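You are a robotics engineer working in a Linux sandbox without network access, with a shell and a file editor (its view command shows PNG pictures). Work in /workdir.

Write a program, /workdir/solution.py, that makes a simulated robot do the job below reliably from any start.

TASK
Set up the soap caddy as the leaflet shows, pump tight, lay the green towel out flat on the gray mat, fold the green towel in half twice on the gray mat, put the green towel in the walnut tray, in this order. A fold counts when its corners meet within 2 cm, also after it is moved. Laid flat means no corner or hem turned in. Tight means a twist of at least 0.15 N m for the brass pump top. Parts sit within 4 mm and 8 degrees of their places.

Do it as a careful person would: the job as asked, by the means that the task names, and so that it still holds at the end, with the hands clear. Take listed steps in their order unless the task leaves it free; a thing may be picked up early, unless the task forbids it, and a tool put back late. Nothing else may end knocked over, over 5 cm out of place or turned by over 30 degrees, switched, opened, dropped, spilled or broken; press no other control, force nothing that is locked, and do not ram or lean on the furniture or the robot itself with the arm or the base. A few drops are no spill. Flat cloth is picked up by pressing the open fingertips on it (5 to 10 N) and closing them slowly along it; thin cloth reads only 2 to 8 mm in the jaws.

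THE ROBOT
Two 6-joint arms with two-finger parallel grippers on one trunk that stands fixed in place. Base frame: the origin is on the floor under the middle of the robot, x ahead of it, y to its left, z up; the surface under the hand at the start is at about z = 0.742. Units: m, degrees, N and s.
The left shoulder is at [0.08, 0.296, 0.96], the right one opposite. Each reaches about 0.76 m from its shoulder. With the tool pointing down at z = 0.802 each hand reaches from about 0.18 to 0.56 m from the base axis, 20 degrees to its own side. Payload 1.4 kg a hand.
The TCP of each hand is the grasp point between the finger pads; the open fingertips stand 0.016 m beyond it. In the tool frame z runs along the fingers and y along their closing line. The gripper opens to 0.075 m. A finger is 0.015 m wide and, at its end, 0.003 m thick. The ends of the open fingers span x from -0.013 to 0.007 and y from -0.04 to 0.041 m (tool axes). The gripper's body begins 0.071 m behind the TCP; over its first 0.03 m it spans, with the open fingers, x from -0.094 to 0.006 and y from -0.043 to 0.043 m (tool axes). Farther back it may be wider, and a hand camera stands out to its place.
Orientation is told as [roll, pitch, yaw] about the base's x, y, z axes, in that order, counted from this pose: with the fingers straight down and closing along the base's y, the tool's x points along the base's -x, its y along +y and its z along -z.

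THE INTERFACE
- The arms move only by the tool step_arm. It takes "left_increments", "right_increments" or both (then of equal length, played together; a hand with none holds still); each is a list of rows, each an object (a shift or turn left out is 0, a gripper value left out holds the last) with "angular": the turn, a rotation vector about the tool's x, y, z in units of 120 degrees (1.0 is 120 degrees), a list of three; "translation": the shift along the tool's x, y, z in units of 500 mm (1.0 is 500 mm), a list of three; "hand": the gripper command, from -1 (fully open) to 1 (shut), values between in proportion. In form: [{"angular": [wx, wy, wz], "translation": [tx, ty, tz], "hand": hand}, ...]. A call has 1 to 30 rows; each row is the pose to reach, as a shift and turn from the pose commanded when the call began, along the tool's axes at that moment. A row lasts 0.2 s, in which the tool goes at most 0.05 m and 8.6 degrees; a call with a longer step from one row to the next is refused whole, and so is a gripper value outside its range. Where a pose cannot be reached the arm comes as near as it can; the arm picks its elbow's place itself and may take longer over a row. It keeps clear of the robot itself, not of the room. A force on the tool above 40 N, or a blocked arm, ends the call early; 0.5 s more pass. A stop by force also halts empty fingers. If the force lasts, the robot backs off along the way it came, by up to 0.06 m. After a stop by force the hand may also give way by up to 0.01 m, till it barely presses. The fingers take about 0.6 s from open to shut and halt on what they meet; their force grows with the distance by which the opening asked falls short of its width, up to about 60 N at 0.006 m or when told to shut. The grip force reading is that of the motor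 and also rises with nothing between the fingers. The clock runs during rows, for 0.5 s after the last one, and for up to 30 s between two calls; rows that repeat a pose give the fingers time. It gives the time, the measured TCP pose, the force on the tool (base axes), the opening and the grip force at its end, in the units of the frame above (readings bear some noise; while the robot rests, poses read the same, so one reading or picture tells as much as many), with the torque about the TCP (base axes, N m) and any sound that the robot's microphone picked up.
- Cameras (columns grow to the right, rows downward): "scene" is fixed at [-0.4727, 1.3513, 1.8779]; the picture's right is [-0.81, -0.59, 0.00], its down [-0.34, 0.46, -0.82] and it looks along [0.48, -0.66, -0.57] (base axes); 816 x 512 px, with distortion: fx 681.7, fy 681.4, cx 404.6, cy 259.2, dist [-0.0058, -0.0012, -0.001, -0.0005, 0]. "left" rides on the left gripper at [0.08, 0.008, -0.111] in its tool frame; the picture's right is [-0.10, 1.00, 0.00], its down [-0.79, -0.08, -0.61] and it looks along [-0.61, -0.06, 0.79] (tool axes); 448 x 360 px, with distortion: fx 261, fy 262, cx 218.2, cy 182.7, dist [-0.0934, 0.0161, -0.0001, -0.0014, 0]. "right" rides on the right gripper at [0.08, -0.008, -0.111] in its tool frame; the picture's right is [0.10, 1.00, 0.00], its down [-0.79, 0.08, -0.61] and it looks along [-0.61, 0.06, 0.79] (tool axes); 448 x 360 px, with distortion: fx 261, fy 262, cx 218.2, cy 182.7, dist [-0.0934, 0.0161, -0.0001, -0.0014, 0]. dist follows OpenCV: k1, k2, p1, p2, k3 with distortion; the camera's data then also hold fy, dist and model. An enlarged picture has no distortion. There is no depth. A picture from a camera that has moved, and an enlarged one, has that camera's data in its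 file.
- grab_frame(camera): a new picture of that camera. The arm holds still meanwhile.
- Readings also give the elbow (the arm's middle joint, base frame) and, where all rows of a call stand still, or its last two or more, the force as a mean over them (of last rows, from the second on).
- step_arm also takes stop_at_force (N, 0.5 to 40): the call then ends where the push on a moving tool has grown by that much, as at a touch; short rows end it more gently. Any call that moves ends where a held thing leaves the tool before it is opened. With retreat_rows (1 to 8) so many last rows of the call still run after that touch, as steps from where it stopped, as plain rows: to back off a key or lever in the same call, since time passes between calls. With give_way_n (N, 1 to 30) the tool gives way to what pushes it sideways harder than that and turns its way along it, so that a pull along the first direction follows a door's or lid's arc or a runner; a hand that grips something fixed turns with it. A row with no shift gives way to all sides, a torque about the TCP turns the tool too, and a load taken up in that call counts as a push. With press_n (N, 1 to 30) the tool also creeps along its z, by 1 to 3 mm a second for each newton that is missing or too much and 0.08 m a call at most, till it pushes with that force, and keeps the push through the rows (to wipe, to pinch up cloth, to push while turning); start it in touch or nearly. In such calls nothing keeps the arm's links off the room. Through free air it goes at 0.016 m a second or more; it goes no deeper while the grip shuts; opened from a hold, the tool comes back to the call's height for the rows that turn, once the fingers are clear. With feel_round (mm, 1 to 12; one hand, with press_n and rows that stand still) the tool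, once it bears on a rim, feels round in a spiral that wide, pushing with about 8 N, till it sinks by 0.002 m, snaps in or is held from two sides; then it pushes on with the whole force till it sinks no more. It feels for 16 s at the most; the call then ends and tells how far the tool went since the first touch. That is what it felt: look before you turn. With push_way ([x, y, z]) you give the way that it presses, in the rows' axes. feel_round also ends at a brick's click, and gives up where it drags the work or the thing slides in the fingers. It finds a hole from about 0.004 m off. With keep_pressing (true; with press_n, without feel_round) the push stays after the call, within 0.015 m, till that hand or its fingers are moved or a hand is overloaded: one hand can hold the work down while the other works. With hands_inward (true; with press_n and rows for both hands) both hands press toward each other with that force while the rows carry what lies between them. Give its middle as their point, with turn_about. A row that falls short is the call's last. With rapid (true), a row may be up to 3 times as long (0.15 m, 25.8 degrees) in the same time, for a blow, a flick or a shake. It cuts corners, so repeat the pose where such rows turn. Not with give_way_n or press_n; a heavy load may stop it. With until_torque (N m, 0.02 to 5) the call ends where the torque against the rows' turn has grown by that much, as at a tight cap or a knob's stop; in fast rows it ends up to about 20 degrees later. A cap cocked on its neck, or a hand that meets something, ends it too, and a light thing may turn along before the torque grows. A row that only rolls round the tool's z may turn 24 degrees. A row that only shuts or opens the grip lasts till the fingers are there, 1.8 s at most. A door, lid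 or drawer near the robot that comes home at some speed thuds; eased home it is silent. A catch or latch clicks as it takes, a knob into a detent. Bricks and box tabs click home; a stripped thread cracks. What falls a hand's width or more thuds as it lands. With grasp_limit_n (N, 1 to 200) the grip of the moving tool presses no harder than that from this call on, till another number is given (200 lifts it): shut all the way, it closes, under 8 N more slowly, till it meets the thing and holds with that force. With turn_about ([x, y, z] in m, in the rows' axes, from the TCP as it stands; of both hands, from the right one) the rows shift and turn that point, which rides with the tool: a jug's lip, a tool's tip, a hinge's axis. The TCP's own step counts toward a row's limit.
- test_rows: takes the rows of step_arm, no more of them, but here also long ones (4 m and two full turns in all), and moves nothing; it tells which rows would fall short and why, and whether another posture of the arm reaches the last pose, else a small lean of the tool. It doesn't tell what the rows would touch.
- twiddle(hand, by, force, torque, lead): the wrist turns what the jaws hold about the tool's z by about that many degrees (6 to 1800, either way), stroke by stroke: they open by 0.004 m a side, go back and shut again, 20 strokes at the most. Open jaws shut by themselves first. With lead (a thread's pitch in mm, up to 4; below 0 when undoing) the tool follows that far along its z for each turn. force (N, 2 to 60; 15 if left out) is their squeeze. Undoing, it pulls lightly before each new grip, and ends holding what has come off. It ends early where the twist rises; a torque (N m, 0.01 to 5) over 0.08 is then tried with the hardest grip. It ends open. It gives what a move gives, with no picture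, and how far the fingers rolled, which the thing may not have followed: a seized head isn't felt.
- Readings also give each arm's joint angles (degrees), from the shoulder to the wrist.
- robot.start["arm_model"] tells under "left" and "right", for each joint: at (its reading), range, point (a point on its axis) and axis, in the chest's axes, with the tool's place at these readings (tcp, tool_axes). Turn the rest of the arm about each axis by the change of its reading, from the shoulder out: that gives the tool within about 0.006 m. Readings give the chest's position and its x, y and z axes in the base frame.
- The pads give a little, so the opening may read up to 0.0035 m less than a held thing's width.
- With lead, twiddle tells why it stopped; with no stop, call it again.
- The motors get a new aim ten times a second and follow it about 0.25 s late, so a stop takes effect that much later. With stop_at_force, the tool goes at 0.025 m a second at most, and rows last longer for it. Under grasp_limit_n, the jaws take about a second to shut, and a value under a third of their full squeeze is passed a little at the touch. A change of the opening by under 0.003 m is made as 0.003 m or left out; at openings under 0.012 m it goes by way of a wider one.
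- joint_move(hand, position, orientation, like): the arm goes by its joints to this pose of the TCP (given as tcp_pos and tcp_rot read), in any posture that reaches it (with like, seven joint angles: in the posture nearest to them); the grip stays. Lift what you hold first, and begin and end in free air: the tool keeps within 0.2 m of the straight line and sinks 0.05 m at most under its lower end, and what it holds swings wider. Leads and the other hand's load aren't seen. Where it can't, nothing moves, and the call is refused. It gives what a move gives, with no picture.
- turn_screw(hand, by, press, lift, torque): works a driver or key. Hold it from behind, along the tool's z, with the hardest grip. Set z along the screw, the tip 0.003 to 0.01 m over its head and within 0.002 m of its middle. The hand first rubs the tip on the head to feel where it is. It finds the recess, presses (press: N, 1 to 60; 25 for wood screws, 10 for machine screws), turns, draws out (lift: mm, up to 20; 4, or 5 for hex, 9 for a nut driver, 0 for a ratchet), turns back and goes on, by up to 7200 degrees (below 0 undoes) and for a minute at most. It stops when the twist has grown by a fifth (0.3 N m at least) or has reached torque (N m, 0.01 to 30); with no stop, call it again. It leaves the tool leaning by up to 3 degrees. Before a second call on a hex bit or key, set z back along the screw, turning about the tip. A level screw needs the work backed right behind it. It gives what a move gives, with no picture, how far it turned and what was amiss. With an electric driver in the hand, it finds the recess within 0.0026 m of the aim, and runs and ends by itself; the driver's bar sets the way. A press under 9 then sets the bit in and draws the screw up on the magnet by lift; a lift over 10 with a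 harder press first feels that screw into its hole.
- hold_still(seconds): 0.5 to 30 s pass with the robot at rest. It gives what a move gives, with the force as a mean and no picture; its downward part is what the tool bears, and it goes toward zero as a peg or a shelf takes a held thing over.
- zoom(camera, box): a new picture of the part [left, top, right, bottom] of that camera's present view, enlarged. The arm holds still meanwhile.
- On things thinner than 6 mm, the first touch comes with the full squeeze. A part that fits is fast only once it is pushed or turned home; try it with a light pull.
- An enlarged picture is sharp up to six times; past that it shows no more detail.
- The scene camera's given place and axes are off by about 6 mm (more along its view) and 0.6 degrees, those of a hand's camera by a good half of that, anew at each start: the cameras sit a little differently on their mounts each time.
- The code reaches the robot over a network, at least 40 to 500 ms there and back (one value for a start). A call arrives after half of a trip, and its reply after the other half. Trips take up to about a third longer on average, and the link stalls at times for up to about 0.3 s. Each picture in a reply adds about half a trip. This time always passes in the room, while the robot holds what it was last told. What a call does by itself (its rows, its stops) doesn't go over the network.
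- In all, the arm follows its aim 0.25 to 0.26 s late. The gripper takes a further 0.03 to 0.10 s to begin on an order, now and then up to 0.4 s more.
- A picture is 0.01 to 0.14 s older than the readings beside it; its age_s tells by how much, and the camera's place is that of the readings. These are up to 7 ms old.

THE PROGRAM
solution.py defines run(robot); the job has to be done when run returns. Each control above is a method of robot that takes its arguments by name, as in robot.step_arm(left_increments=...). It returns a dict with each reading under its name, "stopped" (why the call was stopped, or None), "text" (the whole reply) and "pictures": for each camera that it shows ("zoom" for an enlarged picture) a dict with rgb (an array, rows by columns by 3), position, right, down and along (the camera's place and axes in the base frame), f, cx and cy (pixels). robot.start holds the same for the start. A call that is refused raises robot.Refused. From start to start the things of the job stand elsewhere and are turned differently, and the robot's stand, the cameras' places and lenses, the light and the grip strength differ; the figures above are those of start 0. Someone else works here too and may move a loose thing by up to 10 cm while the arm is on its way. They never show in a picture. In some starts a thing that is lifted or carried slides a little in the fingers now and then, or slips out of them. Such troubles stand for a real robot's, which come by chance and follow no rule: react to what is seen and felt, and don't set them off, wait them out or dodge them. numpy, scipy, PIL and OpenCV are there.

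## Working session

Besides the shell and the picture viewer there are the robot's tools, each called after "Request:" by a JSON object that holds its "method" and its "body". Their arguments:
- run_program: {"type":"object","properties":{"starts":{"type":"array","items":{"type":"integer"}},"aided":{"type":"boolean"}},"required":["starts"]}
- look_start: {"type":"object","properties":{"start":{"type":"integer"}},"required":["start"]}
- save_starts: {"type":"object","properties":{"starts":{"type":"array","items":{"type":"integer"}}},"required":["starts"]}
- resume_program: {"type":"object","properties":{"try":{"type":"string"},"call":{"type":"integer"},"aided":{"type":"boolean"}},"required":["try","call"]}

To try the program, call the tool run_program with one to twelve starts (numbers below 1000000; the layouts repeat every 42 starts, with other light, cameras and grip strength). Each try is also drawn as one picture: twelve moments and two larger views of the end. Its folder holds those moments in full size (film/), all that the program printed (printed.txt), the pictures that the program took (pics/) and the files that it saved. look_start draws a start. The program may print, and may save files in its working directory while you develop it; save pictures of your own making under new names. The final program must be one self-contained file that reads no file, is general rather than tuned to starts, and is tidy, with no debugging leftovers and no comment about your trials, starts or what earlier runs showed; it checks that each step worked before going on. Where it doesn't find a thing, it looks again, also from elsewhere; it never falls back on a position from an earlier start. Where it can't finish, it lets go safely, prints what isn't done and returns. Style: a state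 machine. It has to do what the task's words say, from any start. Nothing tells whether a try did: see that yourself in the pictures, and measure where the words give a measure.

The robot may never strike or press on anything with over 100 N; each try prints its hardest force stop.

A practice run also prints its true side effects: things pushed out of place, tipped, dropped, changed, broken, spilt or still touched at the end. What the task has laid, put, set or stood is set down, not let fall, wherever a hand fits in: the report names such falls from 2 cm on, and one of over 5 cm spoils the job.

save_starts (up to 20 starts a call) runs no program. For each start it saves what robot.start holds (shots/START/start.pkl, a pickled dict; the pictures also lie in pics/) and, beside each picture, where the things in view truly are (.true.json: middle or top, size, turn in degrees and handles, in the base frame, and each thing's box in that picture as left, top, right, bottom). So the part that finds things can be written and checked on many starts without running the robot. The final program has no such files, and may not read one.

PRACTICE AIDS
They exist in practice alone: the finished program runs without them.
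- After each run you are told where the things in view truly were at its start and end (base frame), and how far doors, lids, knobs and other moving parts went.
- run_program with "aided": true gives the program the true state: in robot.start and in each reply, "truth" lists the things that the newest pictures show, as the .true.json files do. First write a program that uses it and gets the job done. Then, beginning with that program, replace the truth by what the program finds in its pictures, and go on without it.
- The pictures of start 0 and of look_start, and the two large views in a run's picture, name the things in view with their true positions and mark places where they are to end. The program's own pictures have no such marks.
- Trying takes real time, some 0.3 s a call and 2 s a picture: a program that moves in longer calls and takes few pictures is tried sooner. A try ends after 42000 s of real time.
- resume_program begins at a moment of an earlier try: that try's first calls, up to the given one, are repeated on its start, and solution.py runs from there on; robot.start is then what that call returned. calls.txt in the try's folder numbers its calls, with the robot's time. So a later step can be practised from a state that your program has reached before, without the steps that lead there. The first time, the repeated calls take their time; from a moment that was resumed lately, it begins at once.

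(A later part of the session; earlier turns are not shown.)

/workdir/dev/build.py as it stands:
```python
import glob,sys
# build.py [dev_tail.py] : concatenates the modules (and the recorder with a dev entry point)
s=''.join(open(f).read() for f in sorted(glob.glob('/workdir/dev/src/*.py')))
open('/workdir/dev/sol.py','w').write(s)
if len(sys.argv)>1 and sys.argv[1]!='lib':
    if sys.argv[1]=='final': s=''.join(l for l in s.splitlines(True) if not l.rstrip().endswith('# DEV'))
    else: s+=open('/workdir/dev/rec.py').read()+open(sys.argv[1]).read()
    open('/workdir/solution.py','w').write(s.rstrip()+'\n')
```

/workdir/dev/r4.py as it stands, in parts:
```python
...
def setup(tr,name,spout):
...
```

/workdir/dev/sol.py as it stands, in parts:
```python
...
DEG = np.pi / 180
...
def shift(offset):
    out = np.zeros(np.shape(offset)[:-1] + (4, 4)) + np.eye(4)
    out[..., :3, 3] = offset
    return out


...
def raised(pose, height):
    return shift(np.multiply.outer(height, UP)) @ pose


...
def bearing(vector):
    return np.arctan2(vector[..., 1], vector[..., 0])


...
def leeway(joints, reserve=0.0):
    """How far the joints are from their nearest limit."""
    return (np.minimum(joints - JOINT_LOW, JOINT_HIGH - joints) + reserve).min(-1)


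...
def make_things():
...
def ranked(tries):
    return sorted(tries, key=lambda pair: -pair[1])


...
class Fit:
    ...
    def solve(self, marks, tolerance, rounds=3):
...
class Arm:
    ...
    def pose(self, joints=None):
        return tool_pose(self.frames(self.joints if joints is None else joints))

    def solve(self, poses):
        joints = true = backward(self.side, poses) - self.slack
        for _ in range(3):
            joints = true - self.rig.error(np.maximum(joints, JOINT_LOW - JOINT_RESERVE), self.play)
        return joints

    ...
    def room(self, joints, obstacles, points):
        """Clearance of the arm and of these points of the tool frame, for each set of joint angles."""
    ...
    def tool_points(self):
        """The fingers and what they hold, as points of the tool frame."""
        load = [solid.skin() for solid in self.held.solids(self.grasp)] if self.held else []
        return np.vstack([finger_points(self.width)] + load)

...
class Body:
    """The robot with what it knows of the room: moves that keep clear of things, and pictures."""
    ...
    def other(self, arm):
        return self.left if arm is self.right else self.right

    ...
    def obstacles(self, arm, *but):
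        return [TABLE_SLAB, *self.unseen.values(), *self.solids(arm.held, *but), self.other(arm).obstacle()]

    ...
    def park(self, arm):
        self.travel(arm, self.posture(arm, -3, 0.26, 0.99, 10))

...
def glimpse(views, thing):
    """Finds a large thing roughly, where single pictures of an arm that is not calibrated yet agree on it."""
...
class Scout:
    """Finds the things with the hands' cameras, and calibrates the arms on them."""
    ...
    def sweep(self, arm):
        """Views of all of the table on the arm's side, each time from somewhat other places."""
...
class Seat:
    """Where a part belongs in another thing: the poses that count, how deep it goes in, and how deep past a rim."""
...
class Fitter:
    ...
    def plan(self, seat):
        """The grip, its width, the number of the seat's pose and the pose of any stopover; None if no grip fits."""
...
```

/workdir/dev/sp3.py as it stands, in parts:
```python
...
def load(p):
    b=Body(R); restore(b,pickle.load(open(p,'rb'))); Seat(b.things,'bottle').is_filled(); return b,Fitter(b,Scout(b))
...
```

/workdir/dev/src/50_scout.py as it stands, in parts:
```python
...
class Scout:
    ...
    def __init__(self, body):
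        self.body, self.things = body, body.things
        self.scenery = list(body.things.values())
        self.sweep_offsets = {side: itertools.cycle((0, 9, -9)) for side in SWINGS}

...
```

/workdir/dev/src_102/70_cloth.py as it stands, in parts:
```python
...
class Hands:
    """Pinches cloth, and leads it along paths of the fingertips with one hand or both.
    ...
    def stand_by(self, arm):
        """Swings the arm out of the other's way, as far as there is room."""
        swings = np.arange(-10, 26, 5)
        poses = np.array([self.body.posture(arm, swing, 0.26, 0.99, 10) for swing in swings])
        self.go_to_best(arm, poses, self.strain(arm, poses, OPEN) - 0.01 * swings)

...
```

View /workdir/dev/a.png

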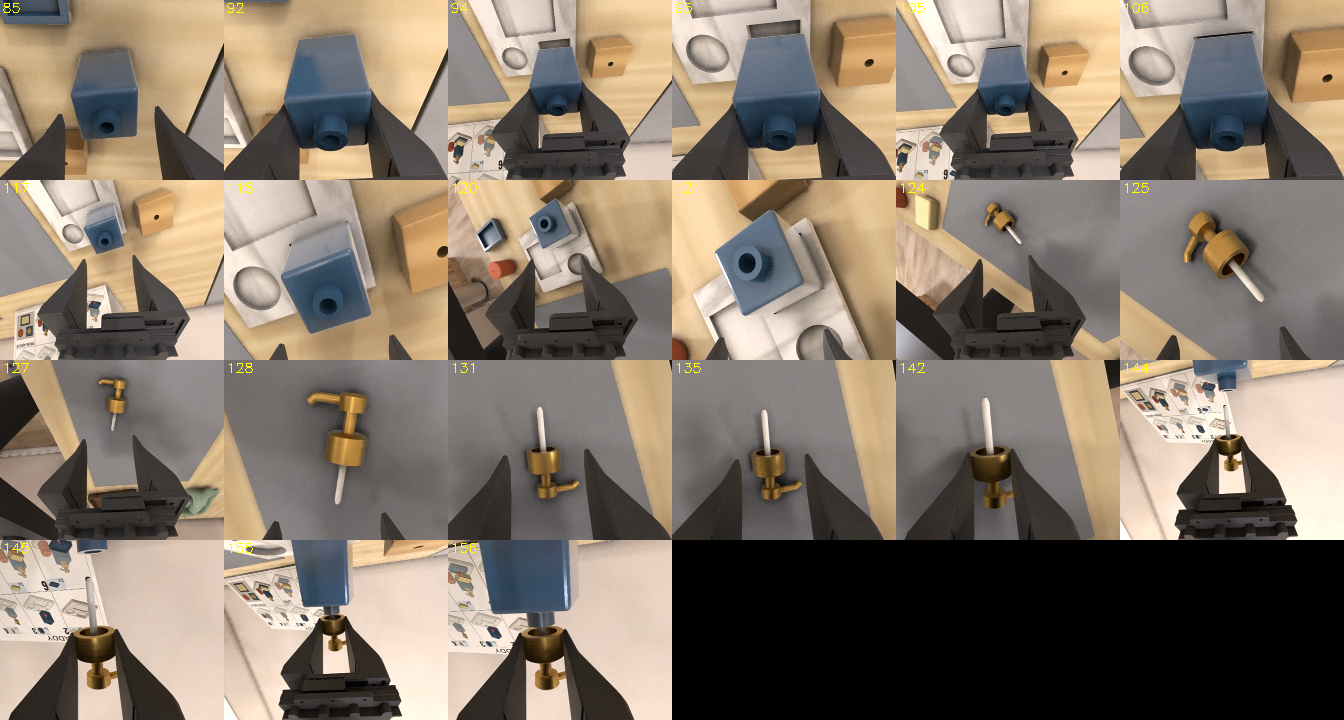

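```bash
cd /workdir/dev; export OMP_NUM_THREADS=1; cat > r8.py <<'E'
from r4 import *
import io,contextlib
tr=dict(L)[36]
for d in (0.008,0,-.006,-.012,-.018,-.024):
    b,T,F,c=setup(tr,'pump',0); T['pump'].pose=shift([d,0,0])@T['pump'].pose; seat=Seat(T,'pump')
    with contextlib.redirect_stdout(io.StringIO()): g,w,n,st=F.plan(seat)
    t=T['pump'].pose@g; J=b.left.solve(raised(t,np.array([0,.025,.06]))); print(d,J[:,2]/DEG,round(np.arccos(-t[2,2])/DEG),w)
def drive(s,paths,**k):
    for a,p in paths.items(): a.joints=np.array(p[-1])
    return True
Body.drive=drive
Body.picture=lambda s,a,*k:(round(leeway(a.joints)/DEG),round(1e3*a.room(a.joints,s.obstacles(a),a.tool_points())))
b=Body(SimpleNamespace(start=pickle.load(open('/workdir/shots/0/start.pkl','rb')))); sc=Scout(b)
for arm in (b.left,b.right):
    b.park(b.other(arm))
    for k in range(3): print(arm.side,k,sc.sweep(arm))
E
python r8.py; cat > gl4.py <<'E'
import sol,pickle,numpy as np
from sol import *
for f,name in(('/tmp/gl.pkl','caddy'),('/tmp/gl3.pkl','tray')):
    th=make_things()[name]; n=0
    for d,*o in pickle.load(open(f,'rb')):
        o=o[-1]
        if not o: continue
        it=iter(o); sol.scan=lambda *a:next(it)
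        glimpse([SimpleNamespace(on_level=lambda *a:np.zeros(3))]*len(o),th); n+=1
        if not np.allclose(th.pose,ranked(o)[0][0]): print(d,th.pose[:2,3],ranked(o)[0][0][:2,3],bearing(th.pose[:3,0])/DEG)
    print(name,n)
E
python gl4.py
```

```text
0.008 [59.2 59.1 57.6] 52 0.02
0 [63.5 63.4 62.1] 52 0.02
-0.006 [66.6 66.4 65.1] 52 0.02
-0.012 [49.4 48.3 44.9] 42 0.02
-0.018 [53.5 52.4 49.4] 42 0.02
-0.024 [57.1 56.1 53.4] 42 0.02
left 0 [(11, 28), (11, 28), (11, 28), (9, 28), (9, 28), (9, 28), (18, 28), (18, 28), (18, 28)]
left 1 [(11, 28), (11, 28), (11, 28), (9, 28), (9, 28), (9, 28), (18, 28), (18, 28), (18, 28)]
left 2 [(11, 28), (11, 28), (11, 28), (9, 28), (9, 28), (9, 28), (18, 28), (18, 28), (18, 28)]
right 0 [(11, 28), (11, 28), (9, 28), (9, 28), (9, 28), (18, 28), (18, 28)]
caddy 72
tray 47Traceback (most recent call last):
  File "/workdir/dev/r8.py", line 16, in <module>
    for k in range(3): print(arm.side,k,sc.sweep(arm))
                                        ~~~~~~~~^^^^^
  File "/workdir/dev/sol.py", line 1310, in sweep
    self.body.travel(arm, self.body.posture(arm, swing + offset, *ring))
    ~~~~~~~~~~~~~~~~^^^^^^^^^^^^^^^^^^^^^^^^^^^^^^^^^^^^^^^^^^^^^^^^^^^^
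  File "/workdir/dev/sol.py", line 1221, in travel
    raise Setback(f'no clear way for the {arm.side} arm')
sol.Setback: no clear way for the right arm
```

```bash
cd /workdir/dev; export OMP_NUM_THREADS=1; sed -i 's/itertools.cycle((0, 9, -9))/itertools.cycle((0, -6, -12))/' src/50_scout.py; python build.py lib; python r8.py | tail -6; sed -n 45,62p src/80_towel.py; grep -n "def stand_by" -A8 src/70_cloth.py; cat >> r8.py <<'E'
H=Hands(b)
for arm in (b.left,b.right):
    H.stand_by(b.other(arm))
    for k in range(3): print('standby',arm.side,k,sc.sweep(arm))
    H.stand_by(arm)
E
python r8.py | tail -6
```

```text
left 0 [(11, 28), (11, 28), (11, 28), (9, 28), (9, 28), (9, 28), (18, 28), (18, 28), (18, 28)]
left 1 [(11, 28), (11, 28), (11, 28), (9, 28), (9, 28), (9, 28), (18, 28), (18, 28), (18, 28)]
left 2 [(11, 28), (11, 28), (11, 28), (9, 28), (9, 28), (9, 28), (18, 28), (18, 28), (18, 28)]
right 0 [(11, 28), (11, 28), (9, 28), (9, 28), (9, 28), (18, 28), (18, 28)]
right 1 [(11, 28), (11, 28), (9, 28), (9, 28), (9, 28), (18, 28), (18, 28)]
right 2 [(11, 28), (11, 28), (9, 28), (9, 28), (9, 28), (18, 28), (18, 28)]
            self.body.aim(arm, on_mat(place, 0.02), distance, views, 25 * DEG)
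            views.append(self.body.picture(arm))
        return self.hands.patch(views, place, layers)

    def locate(self, layers):
        """The towel wherever it lies: on the mat, else as the hand on its side of the table sees it."""
        patch = self.look(layers)
        if patch.area > 0.006 and abs(patch.middle[1] - self.centre()[1]) < 0.19:
            return patch
        for arm in self.both[::-1]:
            self.hands.stand_by(self.body.other(arm))
            patch = self.hands.patch(self.scout.sweep(arm), self.centre() + [0.1, 0.3 * arm.way, 0], 4)
            if patch.area > 0.006:
                return self.look_at(arm, patch.middle, 4)
        raise Setback('the towel was not found')

    def lead_both(self, path, span, toe=None, pace=0.025):
        """Leads the hands abreast along a path of (ahead, up), turning them outward to the toe (degrees)."""
297:    def stand_by(self, arm):
298-        """Swings the arm out of the other's way, as far as there is room."""
299-        swings = np.arange(-10, 26, 5)
300-        poses = np.array([self.body.posture(arm, swing, 0.26, 0.99, 10) for swing in swings])
301-        self.go_to_best(arm, poses, self.strain(arm, poses, OPEN) - 0.01 * swings)
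302-
303-    def lookout(self, arm, upward=0.0):
304-        """A view of the mat from high over the hand's half of it."""
305-        mat = self.body.things['mat'].pose[:3, 3]
standby left 0 [(11, 28), (11, 28), (11, 28), (9, 28), (9, 28), (9, 28), (18, 28), (18, 28), (18, 28)]
standby left 1 [(11, 28), (11, 28), (11, 28), (9, 28), (9, 28), (9, 28), (18, 28), (18, 28), (18, 28)]
standby left 2 [(11, 28), (11, 28), (11, 28), (9, 28), (9, 28), (9, 28), (18, 28), (18, 28), (18, 28)]
standby right 0 [(11, 28), (11, 28), (9, 28), (9, 28), (9, 28), (18, 28), (18, 28)]
standby right 1 [(11, 28), (11, 28), (9, 28), (9, 28), (9, 28), (18, 28), (18, 28)]
standby right 2 [(11, 28), (11, 28), (9, 28), (9, 28), (9, 28), (18, 28), (18, 28)]
```

```bash
cd /workdir/dev; python build.py final; cp ../solution.py final_103.py; rm -rf src_103; cp -r src src_103; cd ..; awk 'length>120' solution.py; grep -c "DEV\|spy" solution.py; python -c "import solution"; diff dev/final_102.py solution.py
```

```text
0
1284c1284
<     """Finds a large thing roughly, in single pictures of an arm that is not calibrated yet."""
---
>     """Finds a large thing roughly, where single pictures of an arm that is not calibrated yet agree on it."""
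1287c1287
<         middles = TILES[norm(TILES - view.on_level([224, 70], TABLE)) < 0.2]
---
>         middles = TILES[norm(TILES - view.on_level([224, 70], TABLE)) < 0.32]
1289,1290c1289,1290
<     thing.pose, score = ranked(tries)[0]
<     if score < 0.35:
---
>     hits = [(pose, score) for pose, score in tries if score > 0.35]
>     if not hits:
1291a1292,1294
>     poses, scores = (np.array(column) for column in zip(*hits))
>     support = (cdist(poses[:, :3, 3], poses[:, :3, 3]) < 0.1) @ scores ** 4
>     thing.pose = poses[(support * scores ** 2).argmax()]
1299a1303
>         self.sweep_offsets = {side: itertools.cycle((0, -6, -12)) for side in SWINGS}
1302,1303c1306,1307
<         """Views of all of the table on the arm's side."""
<         views = []
---
>         """Views of all of the table on the arm's side, each time from somewhat other places."""
>         views, offset = [], next(self.sweep_offsets[arm.side])
1306c1310
<                 self.body.travel(arm, self.body.posture(arm, swing, *ring))
---
>                 self.body.travel(arm, self.body.posture(arm, swing + offset, *ring))
1614c1618,1619
<         reach = shortfall(leeway(joints).min(1), 2 * DEG, 10 * DEG) / 2
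---
>         stretch = shortfall(joints[..., 2].min(1), JOINT_LOW[2], 52 * DEG)
>         reach = stretch + shortfall(leeway(joints).min(1), 2 * DEG, 10 * DEG) / 2
```

Request:
{"method": "run_program", "body": {"starts": [552,553,554,555,556,557,558,559,581,582,584,586], "aided": false}}

```text
start 552: the program ran to its end; ended at 931 s after 667 calls; force stops 0; side effects: none; picture: runs/104_start552/film.png
truly, at the start (base frame, m): square soap bottle middle [0.59, 0.431, 0.785], turned 78.0 degrees; votive candle middle [0.354, 0.499, 0.765], turned -143.0 degrees; soap dish middle [0.449, 0.487, 0.749], turned -90.0 degrees; guest soap middle [0.304, 0.243, 0.751], turned 4.0 degrees; brass pump top middle [0.604, 0.356, 0.755], turned 89.0 degrees; green towel middle [0.676, -0.356, 0.758], its own corners [[0.65, -0.27, 0.743], [0.625, -0.376, 0.743], [0.637, -0.465, 0.767], [0.745, -0.248, 0.743]], 34% lying open; gray mat top [0.455, -0.045, 0.742], turned -90.0 degrees; walnut tray top [0.397, -0.414, 0.746], turned -88.0 degrees; pump stand middle [0.499, 0.383, 0.76], turned -90.0 degrees; marble soap caddy middle [0.45, 0.26, 0.751], turned -90.0 degrees; walnut tray middle [0.397, -0.414, 0.751], turned -88.0 degrees
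truly, at the end (base frame, m): square soap bottle middle [0.483, 0.294, 0.793], turned 89.0 degrees; votive candle middle [0.483, 0.222, 0.779], turned 127.0 degrees; soap dish middle [0.418, 0.26, 0.765], turned 90.0 degrees; guest soap middle [0.417, 0.26, 0.776], turned -90.0 degrees; brass pump top middle [0.484, 0.285, 0.831], turned -86.0 degrees; green towel middle [0.4, -0.421, 0.759], its own corners [[0.443, -0.323, 0.761], [0.451, -0.328, 0.756], [0.452, -0.329, 0.749], [0.452, -0.337, 0.771]], 26% lying open; gray mat top [0.455, -0.045, 0.742], turned -90.0 degrees; walnut tray top [0.397, -0.414, 0.746], turned -88.0 degrees; marble soap caddy middle [0.45, 0.26, 0.751], turned -90.0 degrees; walnut tray middle [0.397, -0.414, 0.751], turned -88.0 degrees; pump stand middle [0.499, 0.383, 0.76], turned -90.0 degrees
All done

start 553: the program ran to its end; ended at 1310 s after 813 calls; force stops 0; side effects: none; picture: runs/104_start553/film.png
truly, at the start (base frame, m): square soap bottle middle [0.35, 0.591, 0.785], turned 141.0 degrees; votive candle middle [0.368, 0.501, 0.765], turned 34.0 degrees; soap dish middle [0.609, 0.463, 0.749], turned -26.0 degrees; guest soap middle [0.278, 0.317, 0.751], turned 11.0 degrees; brass pump top middle [0.532, 0.561, 0.755], turned 84.0 degrees; green towel middle [0.551, -0.354, 0.759], its own corners [[0.558, -0.259, 0.743], [0.459, -0.334, 0.77], [0.477, -0.442, 0.745], [0.64, -0.27, 0.743]], 38% lying open; gray mat top [0.405, 0.055, 0.742], turned -90.0 degrees; walnut tray top [0.375, -0.311, 0.746], turned -90.0 degrees; pump stand middle [0.449, 0.483, 0.76], turned -90.0 degrees; marble soap caddy middle [0.4, 0.36, 0.751], turned -90.0 degrees; walnut tray middle [0.375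, -0.311, 0.751], turned -90.0 degrees
truly, at the end (base frame, m): square soap bottle middle [0.433, 0.394, 0.793], turned 89.0 degrees; votive candle middle [0.434, 0.323, 0.779], turned -29.0 degrees; soap dish middle [0.369, 0.36, 0.765], turned -90.0 degrees; guest soap middle [0.368, 0.361, 0.776], turned -90.0 degrees; brass pump top middle [0.433, 0.385, 0.831], turned -89.0 degrees; green towel middle [0.379, -0.305, 0.759], its own corners [[0.433, -0.214, 0.761], [0.432, -0.215, 0.755], [0.435, -0.213, 0.749], [0.428, -0.225, 0.77]], 25% lying open; gray mat top [0.405, 0.055, 0.742], turned -90.0 degrees; walnut tray top [0.375, -0.311, 0.746], turned -90.0 degrees; walnut tray middle [0.375, -0.311, 0.751], turned -90.0 degrees; marble soap caddy middle [0.4, 0.36, 0.751], turned -90.0 degrees; pump stand middle [0.449, 0.483, 0.76], turned -90.0 degrees; soap caddy leaflet middle [0.72, 0.178, 0.873], turned -91.0 degrees
Setback in "seat the soap": the soap has moved
All done

start 554: the program ran to its end; ended at 960 s after 595 calls; force stops 0; side effects: none; picture: runs/104_start554/film.png
truly, at the start (base frame, m): square soap bottle middle [0.229, 0.538, 0.785], turned 28.0 degrees; votive candle middle [0.473, 0.274, 0.765], turned 50.0 degrees; soap dish middle [0.22, 0.403, 0.749], turned 9.0 degrees; guest soap middle [0.22, 0.306, 0.751], turned -3.0 degrees; brass pump top middle [0.513, 0.38, 0.755], turned -4.0 degrees; green towel middle [0.505, -0.375, 0.759], its own corners [[0.527, -0.296, 0.743], [0.451, -0.368, 0.743], [0.441, -0.436, 0.769], [0.601, -0.3, 0.743]], 31% lying open; gray mat top [0.355, 0.005, 0.742], turned -90.0 degrees; walnut tray top [0.29, -0.381, 0.746], turned -78.0 degrees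; pump stand middle [0.399, 0.433, 0.76], turned -90.0 degrees; marble soap caddy middle [0.35, 0.31, 0.751], turned -90.0 degrees; walnut tray middle [0.29, -0.381, 0.751], turned -78.0 degrees
truly, at the end (base frame, m): square soap bottle middle [0.383, 0.344, 0.793], turned -1.0 degrees; votive candle middle [0.384, 0.274, 0.779], turned -10.0 degrees; soap dish middle [0.318, 0.31, 0.765], turned -90.0 degrees; guest soap middle [0.316, 0.311, 0.776], turned -90.0 degrees; brass pump top middle [0.383, 0.335, 0.831], turned -91.0 degrees; green towel middle [0.292, -0.374, 0.759], its own corners [[0.339, -0.278, 0.755], [0.337, -0.285, 0.761], [0.34, -0.292, 0.773], [0.34, -0.275, 0.749]], 26% lying open; gray mat top [0.355, 0.005, 0.742], turned -90.0 degrees; walnut tray top [0.29, -0.381, 0.746], turned -78.0 degrees; marble soap caddy middle [0.35, 0.31, 0.751], turned -90.0 degrees; walnut tray middle [0.29, -0.381, 0.751], turned -78.0 degrees; pump stand middle [0.399, 0.433, 0.76], turned -90.0 degrees; soap caddy leaflet middle [0.667, 0.19, 0.873], turned -94.0 degrees
All done

start 555: the program ran to its end; ended at 1516 s after 917 calls; force stops 0; side effects: none; picture: runs/104_start555/film.png
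truly, at the start (base frame, m): square soap bottle middle [0.284, 0.532, 0.785], turned 97.0 degrees; votive candle middle [0.537, 0.582, 0.765], turned 111.0 degrees; soap dish middle [0.207, 0.407, 0.749], turned -7.0 degrees; guest soap middle [0.229, 0.332, 0.751], turned -1.0 degrees; brass pump top middle [0.562, 0.42, 0.755], turned -134.0 degrees; green towel middle [0.539, -0.334, 0.758], its own corners [[0.501, -0.247, 0.743], [0.488, -0.357, 0.743], [0.515, -0.427, 0.761], [0.577, -0.224, 0.743]], 34% lying open; gray mat top [0.355, 0.055, 0.742], turned -90.0 degrees; walnut tray top [0.296, -0.329, 0.746], turned -89.0 degrees; pump stand middle [0.399, 0.483, 0.76], turned -90.0 degrees; marble soap caddy middle [0.35, 0.36, 0.751], turned -90.0 degrees; walnut tray middle [0.296, -0.329, 0.751], turned -89.0 degrees; soap caddy leaflet middle [0.657, 0.119, 0.873], turned -87.0 degrees
truly, at the end (base frame, m): square soap bottle middle [0.383, 0.394, 0.793], turned 89.0 degrees; votive candle middle [0.383, 0.324, 0.779], turned 179.0 degrees; soap dish middle [0.317, 0.36, 0.765], turned -90.0 degrees; guest soap middle [0.316, 0.361, 0.776], turned -90.0 degrees; brass pump top middle [0.383, 0.385, 0.831], turned -88.0 degrees; green towel middle [0.306, -0.324, 0.758], its own corners [[0.372, -0.247, 0.766], [0.365, -0.24, 0.749], [0.365, -0.239, 0.755], [0.37, -0.235, 0.762]], 26% lying open; gray mat top [0.355, 0.055, 0.742], turned -90.0 degrees; walnut tray top [0.296, -0.329, 0.746], turned -89.0 degrees; walnut tray middle [0.296, -0.329, 0.751], turned -89.0 degrees; marble soap caddy middle [0.35, 0.36, 0.751], turned -90.0 degrees; pump stand middle [0.399, 0.483, 0.76], turned -90.0 degrees; soap caddy leaflet middle [0.657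, 0.119, 0.873], turned -87.0 degrees
All done

start 556: the program ran to its end; ended at 1045 s after 587 calls; force stops 0; side effects: none; picture: runs/104_start556/film.png
truly, at the start (base frame, m): square soap bottle middle [0.33, 0.628, 0.785], turned -167.0 degrees; votive candle middle [0.52, 0.59, 0.765], turned -70.0 degrees; soap dish middle [0.221, 0.541, 0.749], turned 107.0 degrees; guest soap middle [0.228, 0.404, 0.751], turned 6.0 degrees; brass pump top middle [0.294, 0.533, 0.755], turned 3.0 degrees; green towel middle [0.573, -0.275, 0.758], its own corners [[0.59, -0.179, 0.743], [0.518, -0.265, 0.743], [0.477, -0.411, 0.747], [0.672, -0.206, 0.743]], 39% lying open; gray mat top [0.355, 0.105, 0.742], turned -90.0 degrees; walnut tray top [0.287, -0.288, 0.746], turned -101.0 degrees; marble soap caddy middle [0.35, 0.41, 0.751], turned -90.0 degrees; pump stand middle [0.399, 0.533, 0.76], turned -90.0 degrees; walnut tray middle [0.287, -0.288, 0.751], turned -101.0 degrees; soap caddy leaflet middle [0.632, 0.328, 0.873], turned -93.0 degrees
truly, at the end (base frame, m): square soap bottle middle [0.383, 0.444, 0.793], turned 178.0 degrees; votive candle middle [0.383, 0.373, 0.779], turned -24.0 degrees; soap dish middle [0.318, 0.41, 0.765], turned -90.0 degrees; guest soap middle [0.317, 0.408, 0.776], turned -90.0 degrees; brass pump top middle [0.383, 0.435, 0.831], turned -92.0 degrees; green towel middle [0.294, -0.296, 0.758], its own corners [[0.37, -0.223, 0.753], [0.375, -0.224, 0.763], [0.371, -0.235, 0.767], [0.372, -0.228, 0.749]], 26% lying open; gray mat top [0.355, 0.105, 0.742], turned -90.0 degrees; walnut tray top [0.287, -0.288, 0.746], turned -101.0 degrees; walnut tray middle [0.287, -0.288,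 0.751], turned -101.0 degrees; marble soap caddy middle [0.35, 0.41, 0.751], turned -90.0 degrees; pump stand middle [0.399, 0.533, 0.76], turned -90.0 degrees; soap caddy leaflet middle [0.633, 0.328, 0.873], turned -92.0 degrees
Setback in "seat the soap": the soap has moved
All done

start 557: the program ran to its end; ended at 900 s after 609 calls; force stops 0; side effects: none; picture: runs/104_start557/film.png
truly, at the start (base frame, m): square soap bottle middle [0.358, 0.628, 0.785], turned 11.0 degrees; votive candle middle [0.301, 0.439, 0.765], turned -65.0 degrees; soap dish middle [0.307, 0.554, 0.749], turned -1.0 degrees; guest soap middle [0.319, 0.368, 0.751], turned -10.0 degrees; brass pump top middle [0.479, 0.624, 0.755], turned 40.0 degrees; green towel middle [0.613, -0.298, 0.758], its own corners [[0.58, -0.21, 0.743], [0.562, -0.32, 0.743], [0.584, -0.387, 0.762], [0.64, -0.189, 0.743]], 34% lying open; gray mat top [0.455, 0.105, 0.742], turned -90.0 degrees; walnut tray top [0.376, -0.259, 0.746], turned -88.0 degrees; marble soap caddy middle [0.45, 0.41, 0.751], turned -90.0 degrees; walnut tray middle [0.376, -0.259, 0.751], turned -88.0 degrees; pump stand middle [0.499, 0.533, 0.76], turned -90.0 degrees
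truly, at the end (base frame, m): square soap bottle middle [0.483, 0.444, 0.793], turned -1.0 degrees; votive candle middle [0.482, 0.373, 0.779], turned -125.0 degrees; soap dish middle [0.418, 0.411, 0.765], turned -90.0 degrees; guest soap middle [0.418, 0.411, 0.776], turned 90.0 degrees; brass pump top middle [0.483, 0.435, 0.831], turned -89.0 degrees; green towel middle [0.379, -0.263, 0.759], its own corners [[0.43, -0.17, 0.76], [0.428, -0.174, 0.755], [0.433, -0.174, 0.749], [0.434, -0.182, 0.773]], 26% lying open; gray mat top [0.455, 0.105, 0.742], turned -90.0 degrees; walnut tray top [0.376, -0.259, 0.746], turned -88.0 degrees; walnut tray middle [0.376, -0.259, 0.751], turned -88.0 degrees; marble soap caddy middle [0.45, 0.41, 0.751], turned -90.0 degrees; pump stand middle [0.499, 0.533, 0.76], turned -90.0 degrees
All done

start 558: the program ran to its end; ended at 1812 s after 1004 calls; force stops 0; side effects: none; picture: runs/104_start558/film.png
truly, at the start (base frame, m): square soap bottle middle [0.434, 0.527, 0.785], turned -43.0 degrees; votive candle middle [0.262, 0.546, 0.765], turned 106.0 degrees; soap dish middle [0.311, 0.437, 0.749], turned 2.0 degrees; guest soap middle [0.282, 0.282, 0.751], turned 7.0 degrees; brass pump top middle [0.537, 0.399, 0.755], turned -71.0 degrees; green towel middle [0.565, -0.361, 0.759], its own corners [[0.542, -0.27, 0.743], [0.512, -0.379, 0.743], [0.535, -0.451, 0.761], [0.604, -0.257, 0.743]], 33% lying open; gray mat top [0.405, 0.005, 0.742], turned -90.0 degrees; walnut tray top [0.321, -0.353, 0.746], turned -96.0 degrees; pump stand middle [0.449, 0.433, 0.76], turned -90.0 degrees; marble soap caddy middle [0.4, 0.31, 0.751], turned -90.0 degrees; walnut tray middle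 [0.321, -0.353, 0.751], turned -96.0 degrees
truly, at the end (base frame, m): square soap bottle middle [0.433, 0.344, 0.793], turned -91.0 degrees; votive candle middle [0.433, 0.273, 0.779], turned 16.0 degrees; soap dish middle [0.368, 0.31, 0.765], turned -90.0 degrees; guest soap middle [0.367, 0.309, 0.776], turned -91.0 degrees; brass pump top middle [0.433, 0.335, 0.831], turned -93.0 degrees; green towel middle [0.325, -0.357, 0.759], its own corners [[0.388, -0.271, 0.76], [0.389, -0.27, 0.754], [0.391, -0.278, 0.749], [0.381, -0.281, 0.775]], 26% lying open; gray mat top [0.405, 0.005, 0.742], turned -90.0 degrees; walnut tray top [0.321, -0.353, 0.746], turned -96.0 degrees; marble soap caddy middle [0.4, 0.31, 0.751], turned -90.0 degrees; walnut tray middle [0.321, -0.353, 0.751], turned -96.0 degrees; pump stand middle [0.449, 0.433, 0.76], turned -90.0 degrees; soap caddy leaflet middle [0.687, 0.124, 0.873], turned -92.0 degrees
All done

start 559: the program ran to its end; ended at 921 s after 642 calls; force stops 0; side effects: none; picture: runs/104_start559/film.png
truly, at the start (base frame, m): square soap bottle middle [0.278, 0.509, 0.785], turned -14.0 degrees; votive candle middle [0.227, 0.325, 0.765], turned -94.0 degrees; soap dish middle [0.214, 0.417, 0.749], turned 7.0 degrees; brass pump top middle [0.482, 0.531, 0.755], turned 74.0 degrees; green towel middle [0.498, -0.399, 0.76], its own corners [[0.508, -0.303, 0.743], [0.444, -0.394, 0.743], [0.402, -0.517, 0.743], [0.599, -0.332, 0.745]], 38% lying open; gray mat top [0.355, 0.005, 0.742], turned -90.0 degrees; walnut tray top [0.279, -0.35, 0.746], turned -87.0 degrees; pump stand middle [0.399, 0.433, 0.76], turned -90.0 degrees; marble soap caddy middle [0.35, 0.31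, 0.751], turned -90.0 degrees; walnut tray middle [0.279, -0.35, 0.751], turned -87.0 degrees
truly, at the end (base frame, m): square soap bottle middle [0.383, 0.344, 0.793], turned -91.0 degrees; votive candle middle [0.384, 0.273, 0.779], turned -175.0 degrees; soap dish middle [0.318, 0.31, 0.765], turned -90.0 degrees; guest soap middle [0.317, 0.311, 0.776], turned -90.0 degrees; brass pump top middle [0.382, 0.335, 0.831], turned -94.0 degrees; green towel middle [0.28, -0.331, 0.759], its own corners [[0.342, -0.246, 0.755], [0.334, -0.241, 0.762], [0.337, -0.254, 0.768], [0.343, -0.244, 0.749]], 24% lying open; gray mat top [0.355, 0.005, 0.742], turned -90.0 degrees; walnut tray top [0.279, -0.35, 0.746], turned -87.0 degrees; marble soap caddy middle [0.35, 0.31, 0.751], turned -90.0 degrees; walnut tray middle [0.279, -0.35, 0.751], turned -87.0 degrees; pump stand middle [0.399, 0.433, 0.76], turned -90.0 degrees; soap caddy leaflet middle [0.644, 0.254, 0.873], turned -88.0 degrees
Setback in "seat the candle": the candle slipped out of the jaws
Setback in "seat the candle": the candle slipped out of the jaws
All done

start 581: the program ran to its end; ended at 1633 s after 964 calls; force stops 0; side effects: none; picture: runs/104_start581/film.png
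truly, at the start (base frame, m): square soap bottle middle [0.402, 0.458, 0.785], turned -46.0 degrees; votive candle middle [0.305, 0.272, 0.765], turned -77.0 degrees; soap dish middle [0.324, 0.361, 0.749], turned -1.0 degrees; guest soap middle [0.312, 0.207, 0.751], turned -5.0 degrees; brass pump top middle [0.554, 0.462, 0.755], turned -5.0 degrees; green towel middle [0.635, -0.404, 0.759], its own corners [[0.626, -0.314, 0.743], [0.583, -0.415, 0.743], [0.587, -0.484, 0.765], [0.705, -0.315, 0.743]], 33% lying open; gray mat top [0.455, -0.045, 0.742], turned -90.0 degrees; walnut tray top [0.416, -0.408, 0.746], turned -86.0 degrees; marble soap caddy middle [0.45, 0.26, 0.751], turned -90.0 degrees; pump stand middle [0.499, 0.383, 0.76], turned -90.0 degrees; walnut tray middle [0.416, -0.408, 0.751], turned -86.0 degrees; soap caddy leaflet middle [0.75, 0.229, 0.873], turned -92.0 degrees
truly, at the end (base frame, m): square soap bottle middle [0.483, 0.294, 0.793], turned -91.0 degrees; votive candle middle [0.483, 0.223, 0.779], turned -131.0 degrees; soap dish middle [0.418, 0.26, 0.765], turned -90.0 degrees; guest soap middle [0.419, 0.259, 0.776], turned -90.0 degrees; brass pump top middle [0.483, 0.285, 0.831], turned -91.0 degrees; green towel middle [0.424, -0.411, 0.758], its own corners [[0.493, -0.335, 0.766], [0.482, -0.333, 0.749], [0.484, -0.33, 0.754], [0.49, -0.321, 0.758]], 27% lying open; gray mat top [0.455, -0.045, 0.742], turned -90.0 degrees; walnut tray top [0.416, -0.408, 0.746], turned -86.0 degrees; marble soap caddy middle [0.45, 0.26, 0.751], turned -90.0 degrees; walnut tray middle [0.416, -0.408, 0.751], turned -86.0 degrees; pump stand middle [0.499, 0.383, 0.76], turned -90.0 degrees
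Setback in "shake the towel out": the towel hangs in a lump
All done

start 582: the program ran to its end; ended at 1650 s after 886 calls; force stops 0; side effects: none; picture: runs/104_start582/film.png
truly, at the start (base frame, m): square soap bottle middle [0.458, 0.564, 0.785], turned -78.0 degrees; votive candle middle [0.304, 0.376, 0.765], turned -90.0 degrees; soap dish middle [0.313, 0.466, 0.749], turned -21.0 degrees; guest soap middle [0.324, 0.317, 0.751], turned -1.0 degrees; brass pump top middle [0.707, 0.431, 0.755], turned -150.0 degrees; green towel middle [0.613, -0.348, 0.759], its own corners [[0.642, -0.263, 0.743], [0.561, -0.337, 0.743], [0.553, -0.39, 0.783], [0.707, -0.274, 0.743]], 34% lying open; gray mat top [0.455, 0.055, 0.742], turned -90.0 degrees; walnut tray top [0.379, -0.308, 0.746], turned -85.0 degrees; walnut tray middle [0.379, -0.308, 0.751], turned -85.0 degrees; marble soap caddy middle [0.45, 0.36, 0.751], turned -90.0 degrees; pump stand middle [0.499, 0.483, 0.76], turned -90.0 degrees
truly, at the end (base frame, m): square soap bottle middle [0.483, 0.394, 0.793], turned -91.0 degrees; votive candle middle [0.482, 0.323, 0.779], turned -53.0 degrees; soap dish middle [0.417, 0.36, 0.765], turned -90.0 degrees; guest soap middle [0.416, 0.358, 0.776], turned -90.0 degrees; brass pump top middle [0.483, 0.385, 0.831], turned -89.0 degrees; green towel middle [0.386, -0.308, 0.758], its own corners [[0.437, -0.215, 0.754], [0.435, -0.21, 0.764], [0.437, -0.223, 0.77], [0.439, -0.218, 0.749]], 26% lying open; gray mat top [0.455, 0.055, 0.742], turned -90.0 degrees; walnut tray top [0.379, -0.307, 0.746], turned -84.0 degrees; walnut tray middle [0.379, -0.307, 0.751], turned -84.0 degrees; marble soap caddy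 middle [0.45, 0.36, 0.751], turned -90.0 degrees; pump stand middle [0.499, 0.483, 0.76], turned -90.0 degrees
Setback in "seat the candle": the candle slipped out of the jaws
Setback in "seat the soap": the soap slipped out of the jaws
Setback in "shake the towel out": the towel hangs in a lump
Setback in "shake the towel out": the towel hangs in a lump
Setback in "shake the towel out": the towel hangs in a lump
Setback in "shake the towel out": the towel hangs in a lump
All done

start 584: the program ran to its end; ended at 1079 s after 693 calls; force stops 0; side effects: none; picture: runs/104_start584/film.png
truly, at the start (base frame, m): square soap bottle middle [0.649, 0.5, 0.785], turned 161.0 degrees; votive candle middle [0.374, 0.325, 0.765], turned 21.0 degrees; soap dish middle [0.366, 0.411, 0.749], turned 6.0 degrees; guest soap middle [0.369, 0.252, 0.751], turned -4.0 degrees; brass pump top middle [0.443, 0.498, 0.755], turned 91.0 degrees; green towel middle [0.711, -0.374, 0.759], its own corners [[0.702, -0.285, 0.743], [0.655, -0.388, 0.743], [0.688, -0.441, 0.777], [0.753, -0.27, 0.743]], 34% lying open; gray mat top [0.505, 0.005, 0.742], turned -90.0 degrees; walnut tray top [0.463, -0.346, 0.746], turned -85.0 degrees; pump stand middle [0.549, 0.433, 0.76], turned -90.0 degrees; walnut tray middle [0.463, -0.346, 0.751], turned -85.0 degrees; marble soap caddy middle [0.5, 0.31, 0.751], turned -90.0 degrees
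truly, at the end (base frame, m): square soap bottle middle [0.533, 0.344, 0.793], turned 179.0 degrees; votive candle middle [0.533, 0.272, 0.779], turned -40.0 degrees; soap dish middle [0.468, 0.31, 0.765], turned -91.0 degrees; guest soap middle [0.467, 0.309, 0.776], turned -91.0 degrees; brass pump top middle [0.533, 0.335, 0.831], turned -89.0 degrees; green towel middle [0.475, -0.357, 0.758], its own corners [[0.535, -0.28, 0.769], [0.527, -0.266, 0.749], [0.528, -0.267, 0.755], [0.533, -0.265, 0.763]], 27% lying open; gray mat top [0.505, 0.005, 0.742], turned -90.0 degrees; walnut tray top [0.463, -0.346, 0.746], turned -85.0 degrees; walnut tray middle [0.463, -0.346, 0.751], turned -85.0 degrees; marble soap caddy middle [0.5, 0.31, 0.751], turned -90.0 degrees; pump stand middle [0.549, 0.433, 0.76], turned -90.0 degrees
Setback in "seat the pump": no clear way for the left arm
All done

start 586: the program ran to its end; ended at 1333 s after 832 calls; force stops 0; side effects: none; picture: runs/104_start586/film.png
truly, at the start (base frame, m): square soap bottle middle [0.52, 0.462, 0.785], turned 28.0 degrees; votive candle middle [0.385, 0.469, 0.765], turned 168.0 degrees; soap dish middle [0.264, 0.295, 0.749], turned 16.0 degrees; guest soap middle [0.254, 0.218, 0.751], turned -3.0 degrees; brass pump top middle [0.237, 0.395, 0.755], turned -127.0 degrees; green towel middle [0.577, -0.455, 0.76], its own corners [[0.6, -0.363, 0.743], [0.524, -0.439, 0.743], [0.471, -0.552, 0.767], [0.673, -0.39, 0.743]], 37% lying open; gray mat top [0.405, -0.045, 0.742], turned -90.0 degrees; walnut tray top [0.345, -0.434, 0.746], turned -110.0 degrees; marble soap caddy middle [0.4, 0.26, 0.751], turned -90.0 degrees; pump stand middle [0.449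, 0.383, 0.76], turned -90.0 degrees; soap caddy leaflet middle [0.71, 0.036, 0.873], turned -94.0 degrees; walnut tray middle [0.345, -0.434, 0.751], turned -110.0 degrees
truly, at the end (base frame, m): square soap bottle middle [0.433, 0.294, 0.793], turned -1.0 degrees; votive candle middle [0.434, 0.223, 0.779], turned 108.0 degrees; soap dish middle [0.368, 0.26, 0.765], turned -90.0 degrees; guest soap middle [0.368, 0.262, 0.776], turned -89.0 degrees; brass pump top middle [0.432, 0.285, 0.831], turned -96.0 degrees; green towel middle [0.353, -0.431, 0.758], its own corners [[0.437, -0.378, 0.767], [0.438, -0.371, 0.749], [0.439, -0.371, 0.755], [0.438, -0.365, 0.762]], 27% lying open; gray mat top [0.405, -0.045, 0.742], turned -90.0 degrees; walnut tray top [0.345, -0.434, 0.746], turned -110.0 degrees; marble soap caddy middle [0.4, 0.26, 0.751], turned -90.0 degrees; pump stand middle [0.449, 0.383, 0.76], turned -90.0 degrees; walnut tray middle [0.345, -0.434, 0.751], turned -110.0 degrees
Setback in "shake the towel out": the towel hangs in a lump
Setback in "shake the towel out": the towel hangs in a lump
All done
```

```bash
cd /workdir/dev; python fl.py 104; cp a.png b.png; sed -n '/    def take_heap/,/    def lay_out/p' src/80_towel.py; sed -n '/    def look_at_towel/,/    def set_down/p' src/90_job.py; grep -n "TRIES" src/90_job.py
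```

```text
    def take_heap(self, patch, top_end):
        """Pinches the towel as it lies and gives the arm that holds it.

        It takes the top layers near an end (1 left, -1 right), or else (0) a tip or an edge that is easy to get at.
        """
        hands, random, aside = self.hands, self.body.random, patch.middle[1] - self.centre()[1]
        arm = self.body.left if (patch.middle[1] if abs(aside) < 0.15 else aside) > 0 else self.body.right
        hands.stand_by(self.body.other(arm))
        if top_end:
            spot = on_mat(patch.end(top_end) - 0.03 * top_end * patch.along, 0.02)
            hands.pinch({arm: hands.poise(arm, spot, bearing(patch.along) + np.arange(4) * np.pi / 2, 0.05)})
            return arm
        tips = patch.sharp_corners() + [patch.corner(-heading(arm.outward(patch.middle) + random.normal() / 2))]
        costs = [hands.approaches(arm, *corner_pinch(tip))[1].min() + 0.4 * rank + 1.2 * random.random()
                 for rank, tip in enumerate(tips)]
        costs[-1] += 1
        print('tips', np.array(costs))  # DEV
        hands.pinch({arm: hands.poise_at_corner(arm, tips[np.argmin(costs)])})
        return arm

    def trail(self, arm):
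        """Lets the towel hang from one hand, then lays it out toward that hand's side, its lowest corner trailing."""
        hands, side, here = self.hands, arm.way * LEFT, on_mat(fingertips(arm))
        middle = self.centre() + [-0.04, 0.01 if arm.way > 0 else -0.06, 0]
        inward = unit(middle - here)
        lift = [here + 0.04 * inward + 0.2 * UP, here + 0.12 * inward + 0.34 * UP, middle - 0.18 * side + 0.4 * UP]
        hands.lead({arm: lift}, {arm: -50 * arm.way * DEG})
        arc = [middle + out * side + up * UP for out, up in ((-0.12, 0.36), (0.04, 0.24), (0.18, 0.1))]
        hands.lead({arm: arc}, {arm: -70 * arm.way * DEG})

    def take_tail(self, arm):
        """Pinches the tip that trails on this hand's side while the other hand holds the towel."""
        for last in (False, True):
            tail = self.hands.patch([self.hands.lookout(arm)], self.centre()).corner(arm.way * LEFT)
            if norm(tail[0] - fingertips(self.body.other(arm))) < 0.19:
                raise Setback('the towel hangs in a lump')
            try:
                return self.hands.pinch({arm: self.hands.poise_at_corner(arm, tail)})
            except Setback:
                if last:
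                    raise
                self.hands.let_go([arm])

    def shake_out(self, patch, top_end):
        """Passes the towel from hand to hand until they hold opposite corners, and lays it down doubled."""
        arm = self.take_heap(patch, top_end)
        self.body.rise(arm, 0.04)
        for passes_left in range(6, -1, -1):
            self.trail(arm)
            self.take_tail(self.body.other(arm))
            note(self, 'trail %s %.3f' % (arm.side, self.span()))  # DEV
            self.stretch(-0.03, 0.1, 0.43, -35)
            note(self, 'stretched %.3f' % self.span())  # DEV
            if self.span() > 0.39 or not passes_left:
                break
            self.lead_both([(-0.03, 0.035)], self.span() - 0.01)
            self.hands.let_go([arm])
            self.hands.stand_by(arm)
            arm = self.body.other(arm)
        span = self.span() - 0.006
        self.lead_both([(0, 0.24), (0.14, 0.24)], span, -50)
        note(self, 'diagonal %.3f' % self.span(), 1)  # DEV
        arc = [(0.13, 0.215), (0.07, 0.19), (0, 0.15), (-0.07, 0.08), (-0.11, 0.02), (-0.115, 0.006)]
        self.lead_both(arc, span, -70)
        self.hands.let_go(self.both)

    def lay_out(self, edge, way):
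    def look_at_towel(self):
        """Checks the last step with the towel and chooses the one that it needs next.

        It is not pulled out of the tray again, as the light tray would come along.
        """
        towel = self.towel = self.laundry.locate(2 ** self.folds)
        note(self.laundry, 'look f%d a%.2f %s mis %.0f over %.0f c%d' % (self.folds, towel.share(self.folds), (towel.size * 1e3).round(), towel.misfit(self.folds) * 1e3, towel.overhang(self.laundry.mat.pose, MAT_SIZE) * 1e3, towel.creases(self.folds)), 2)  # DEV
        in_place = self.carries < 3 if self.carries else self.laundry.lies_well(towel)
        if towel.is_neat(self.folds) and in_place and not self.is_askew:
            self.reached = 6 + self.folds
            return 'fold the towel' if self.folds < 2 else 'put the towel in the tray'
        if self.carries and self.laundry.is_in_tray(towel, 0.05):
            return 'withdraw'
        self.reached = 5
        if not self.folds and towel.share() > 0.68 and self.lays.count('ahead') < 4:
            return 'lay the towel flat'
        if not self.folds and towel.share() > 0.4 and np.ptp(towel.outline[:, 1]) > 0.36 and not self.lays:
            return 'open the towel'
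        return 'shake the towel out'

    def shake_out(self):
        """Starts over with the towel. A packet is opened by its top layers, and so is a lump at every other try."""
        top_end = (1 if self.folds else (0, 1, 0, -1)[self.shakes % 4]) if self.towel.share() < 0.35 else 0
        self.is_askew, self.lays, self.folds, self.carries, self.shakes = False, [], 0, 0, self.shakes + 1
        self.laundry.shake_out(self.towel, top_end)
        self.shakes = 0
        return self.LOOK

    def open_out(self):
        self.lays.append('open')
        self.laundry.lay_out(self.towel.upper_edge(), 1)
        return self.LOOK

    def lay_flat(self):
        """Lays the towel anew by its far edge; where that edge needs to hang free, once by the near one."""
        far, near = (norm(left[0] - right[0]) for left, right in map(self.towel.edge, (1, -1)))
        patience = 2 if self.towel.share() > 0.955 else 1
        is_stuck = far < min(near - 0.015, 0.325) or self.lays[-patience:] == ['ahead'] * patience
        way = -1 if is_stuck and self.lays[-1:] != ['back'] else 1
        self.lays.append('ahead' if way > 0 else 'back')
        self.laundry.lay_out(self.towel.edge(way), way)
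        return self.LOOK

    def fold(self):
        self.is_askew = not (self.laundry.fold_across if self.folds else self.laundry.fold_lengthwise)(self.towel)
        self.folds += 1
        return self.LOOK

    def stow(self):
        self.carries += 1
        self.laundry.stow(self.towel)
        return 'check the tray'

    def check_tray(self):
        towel = self.laundry.look_in_tray()
        note(self.laundry, 'tray a%.2f %s mis %.0f over %.0f at %s' % (towel.share(2), (towel.size * 1e3).round(), towel.misfit(2) * 1e3, towel.overhang(self.laundry.tray.pose, TRAY_SIZE) * 1e3, ((towel.middle - self.laundry.tray.centre())[:2] * 1e3).round()), 2)  # DEV
        if not (towel.is_neat(2) and self.laundry.is_in_tray(towel, 0.008)):
            return self.LOOK
        if self.laundry.corners_meet(self.body.right, towel, 1, towel.square_corner(1, 1), 4, reserve=0):
            self.reached = len(self.GOALS)
        return 'withdraw'

    def set_down(self):
15:    TRIES, TOWEL_TRIES, SPOUT_TRIES = 10, 50, 3
77:        return 'wind the pump back' if self.is_spout_off and self.windings < self.SPOUT_TRIES else 'seat the candle'
192:            if tries[state] > (self.TRIES if state in self.repeated_states else self.TOWEL_TRIES):
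```

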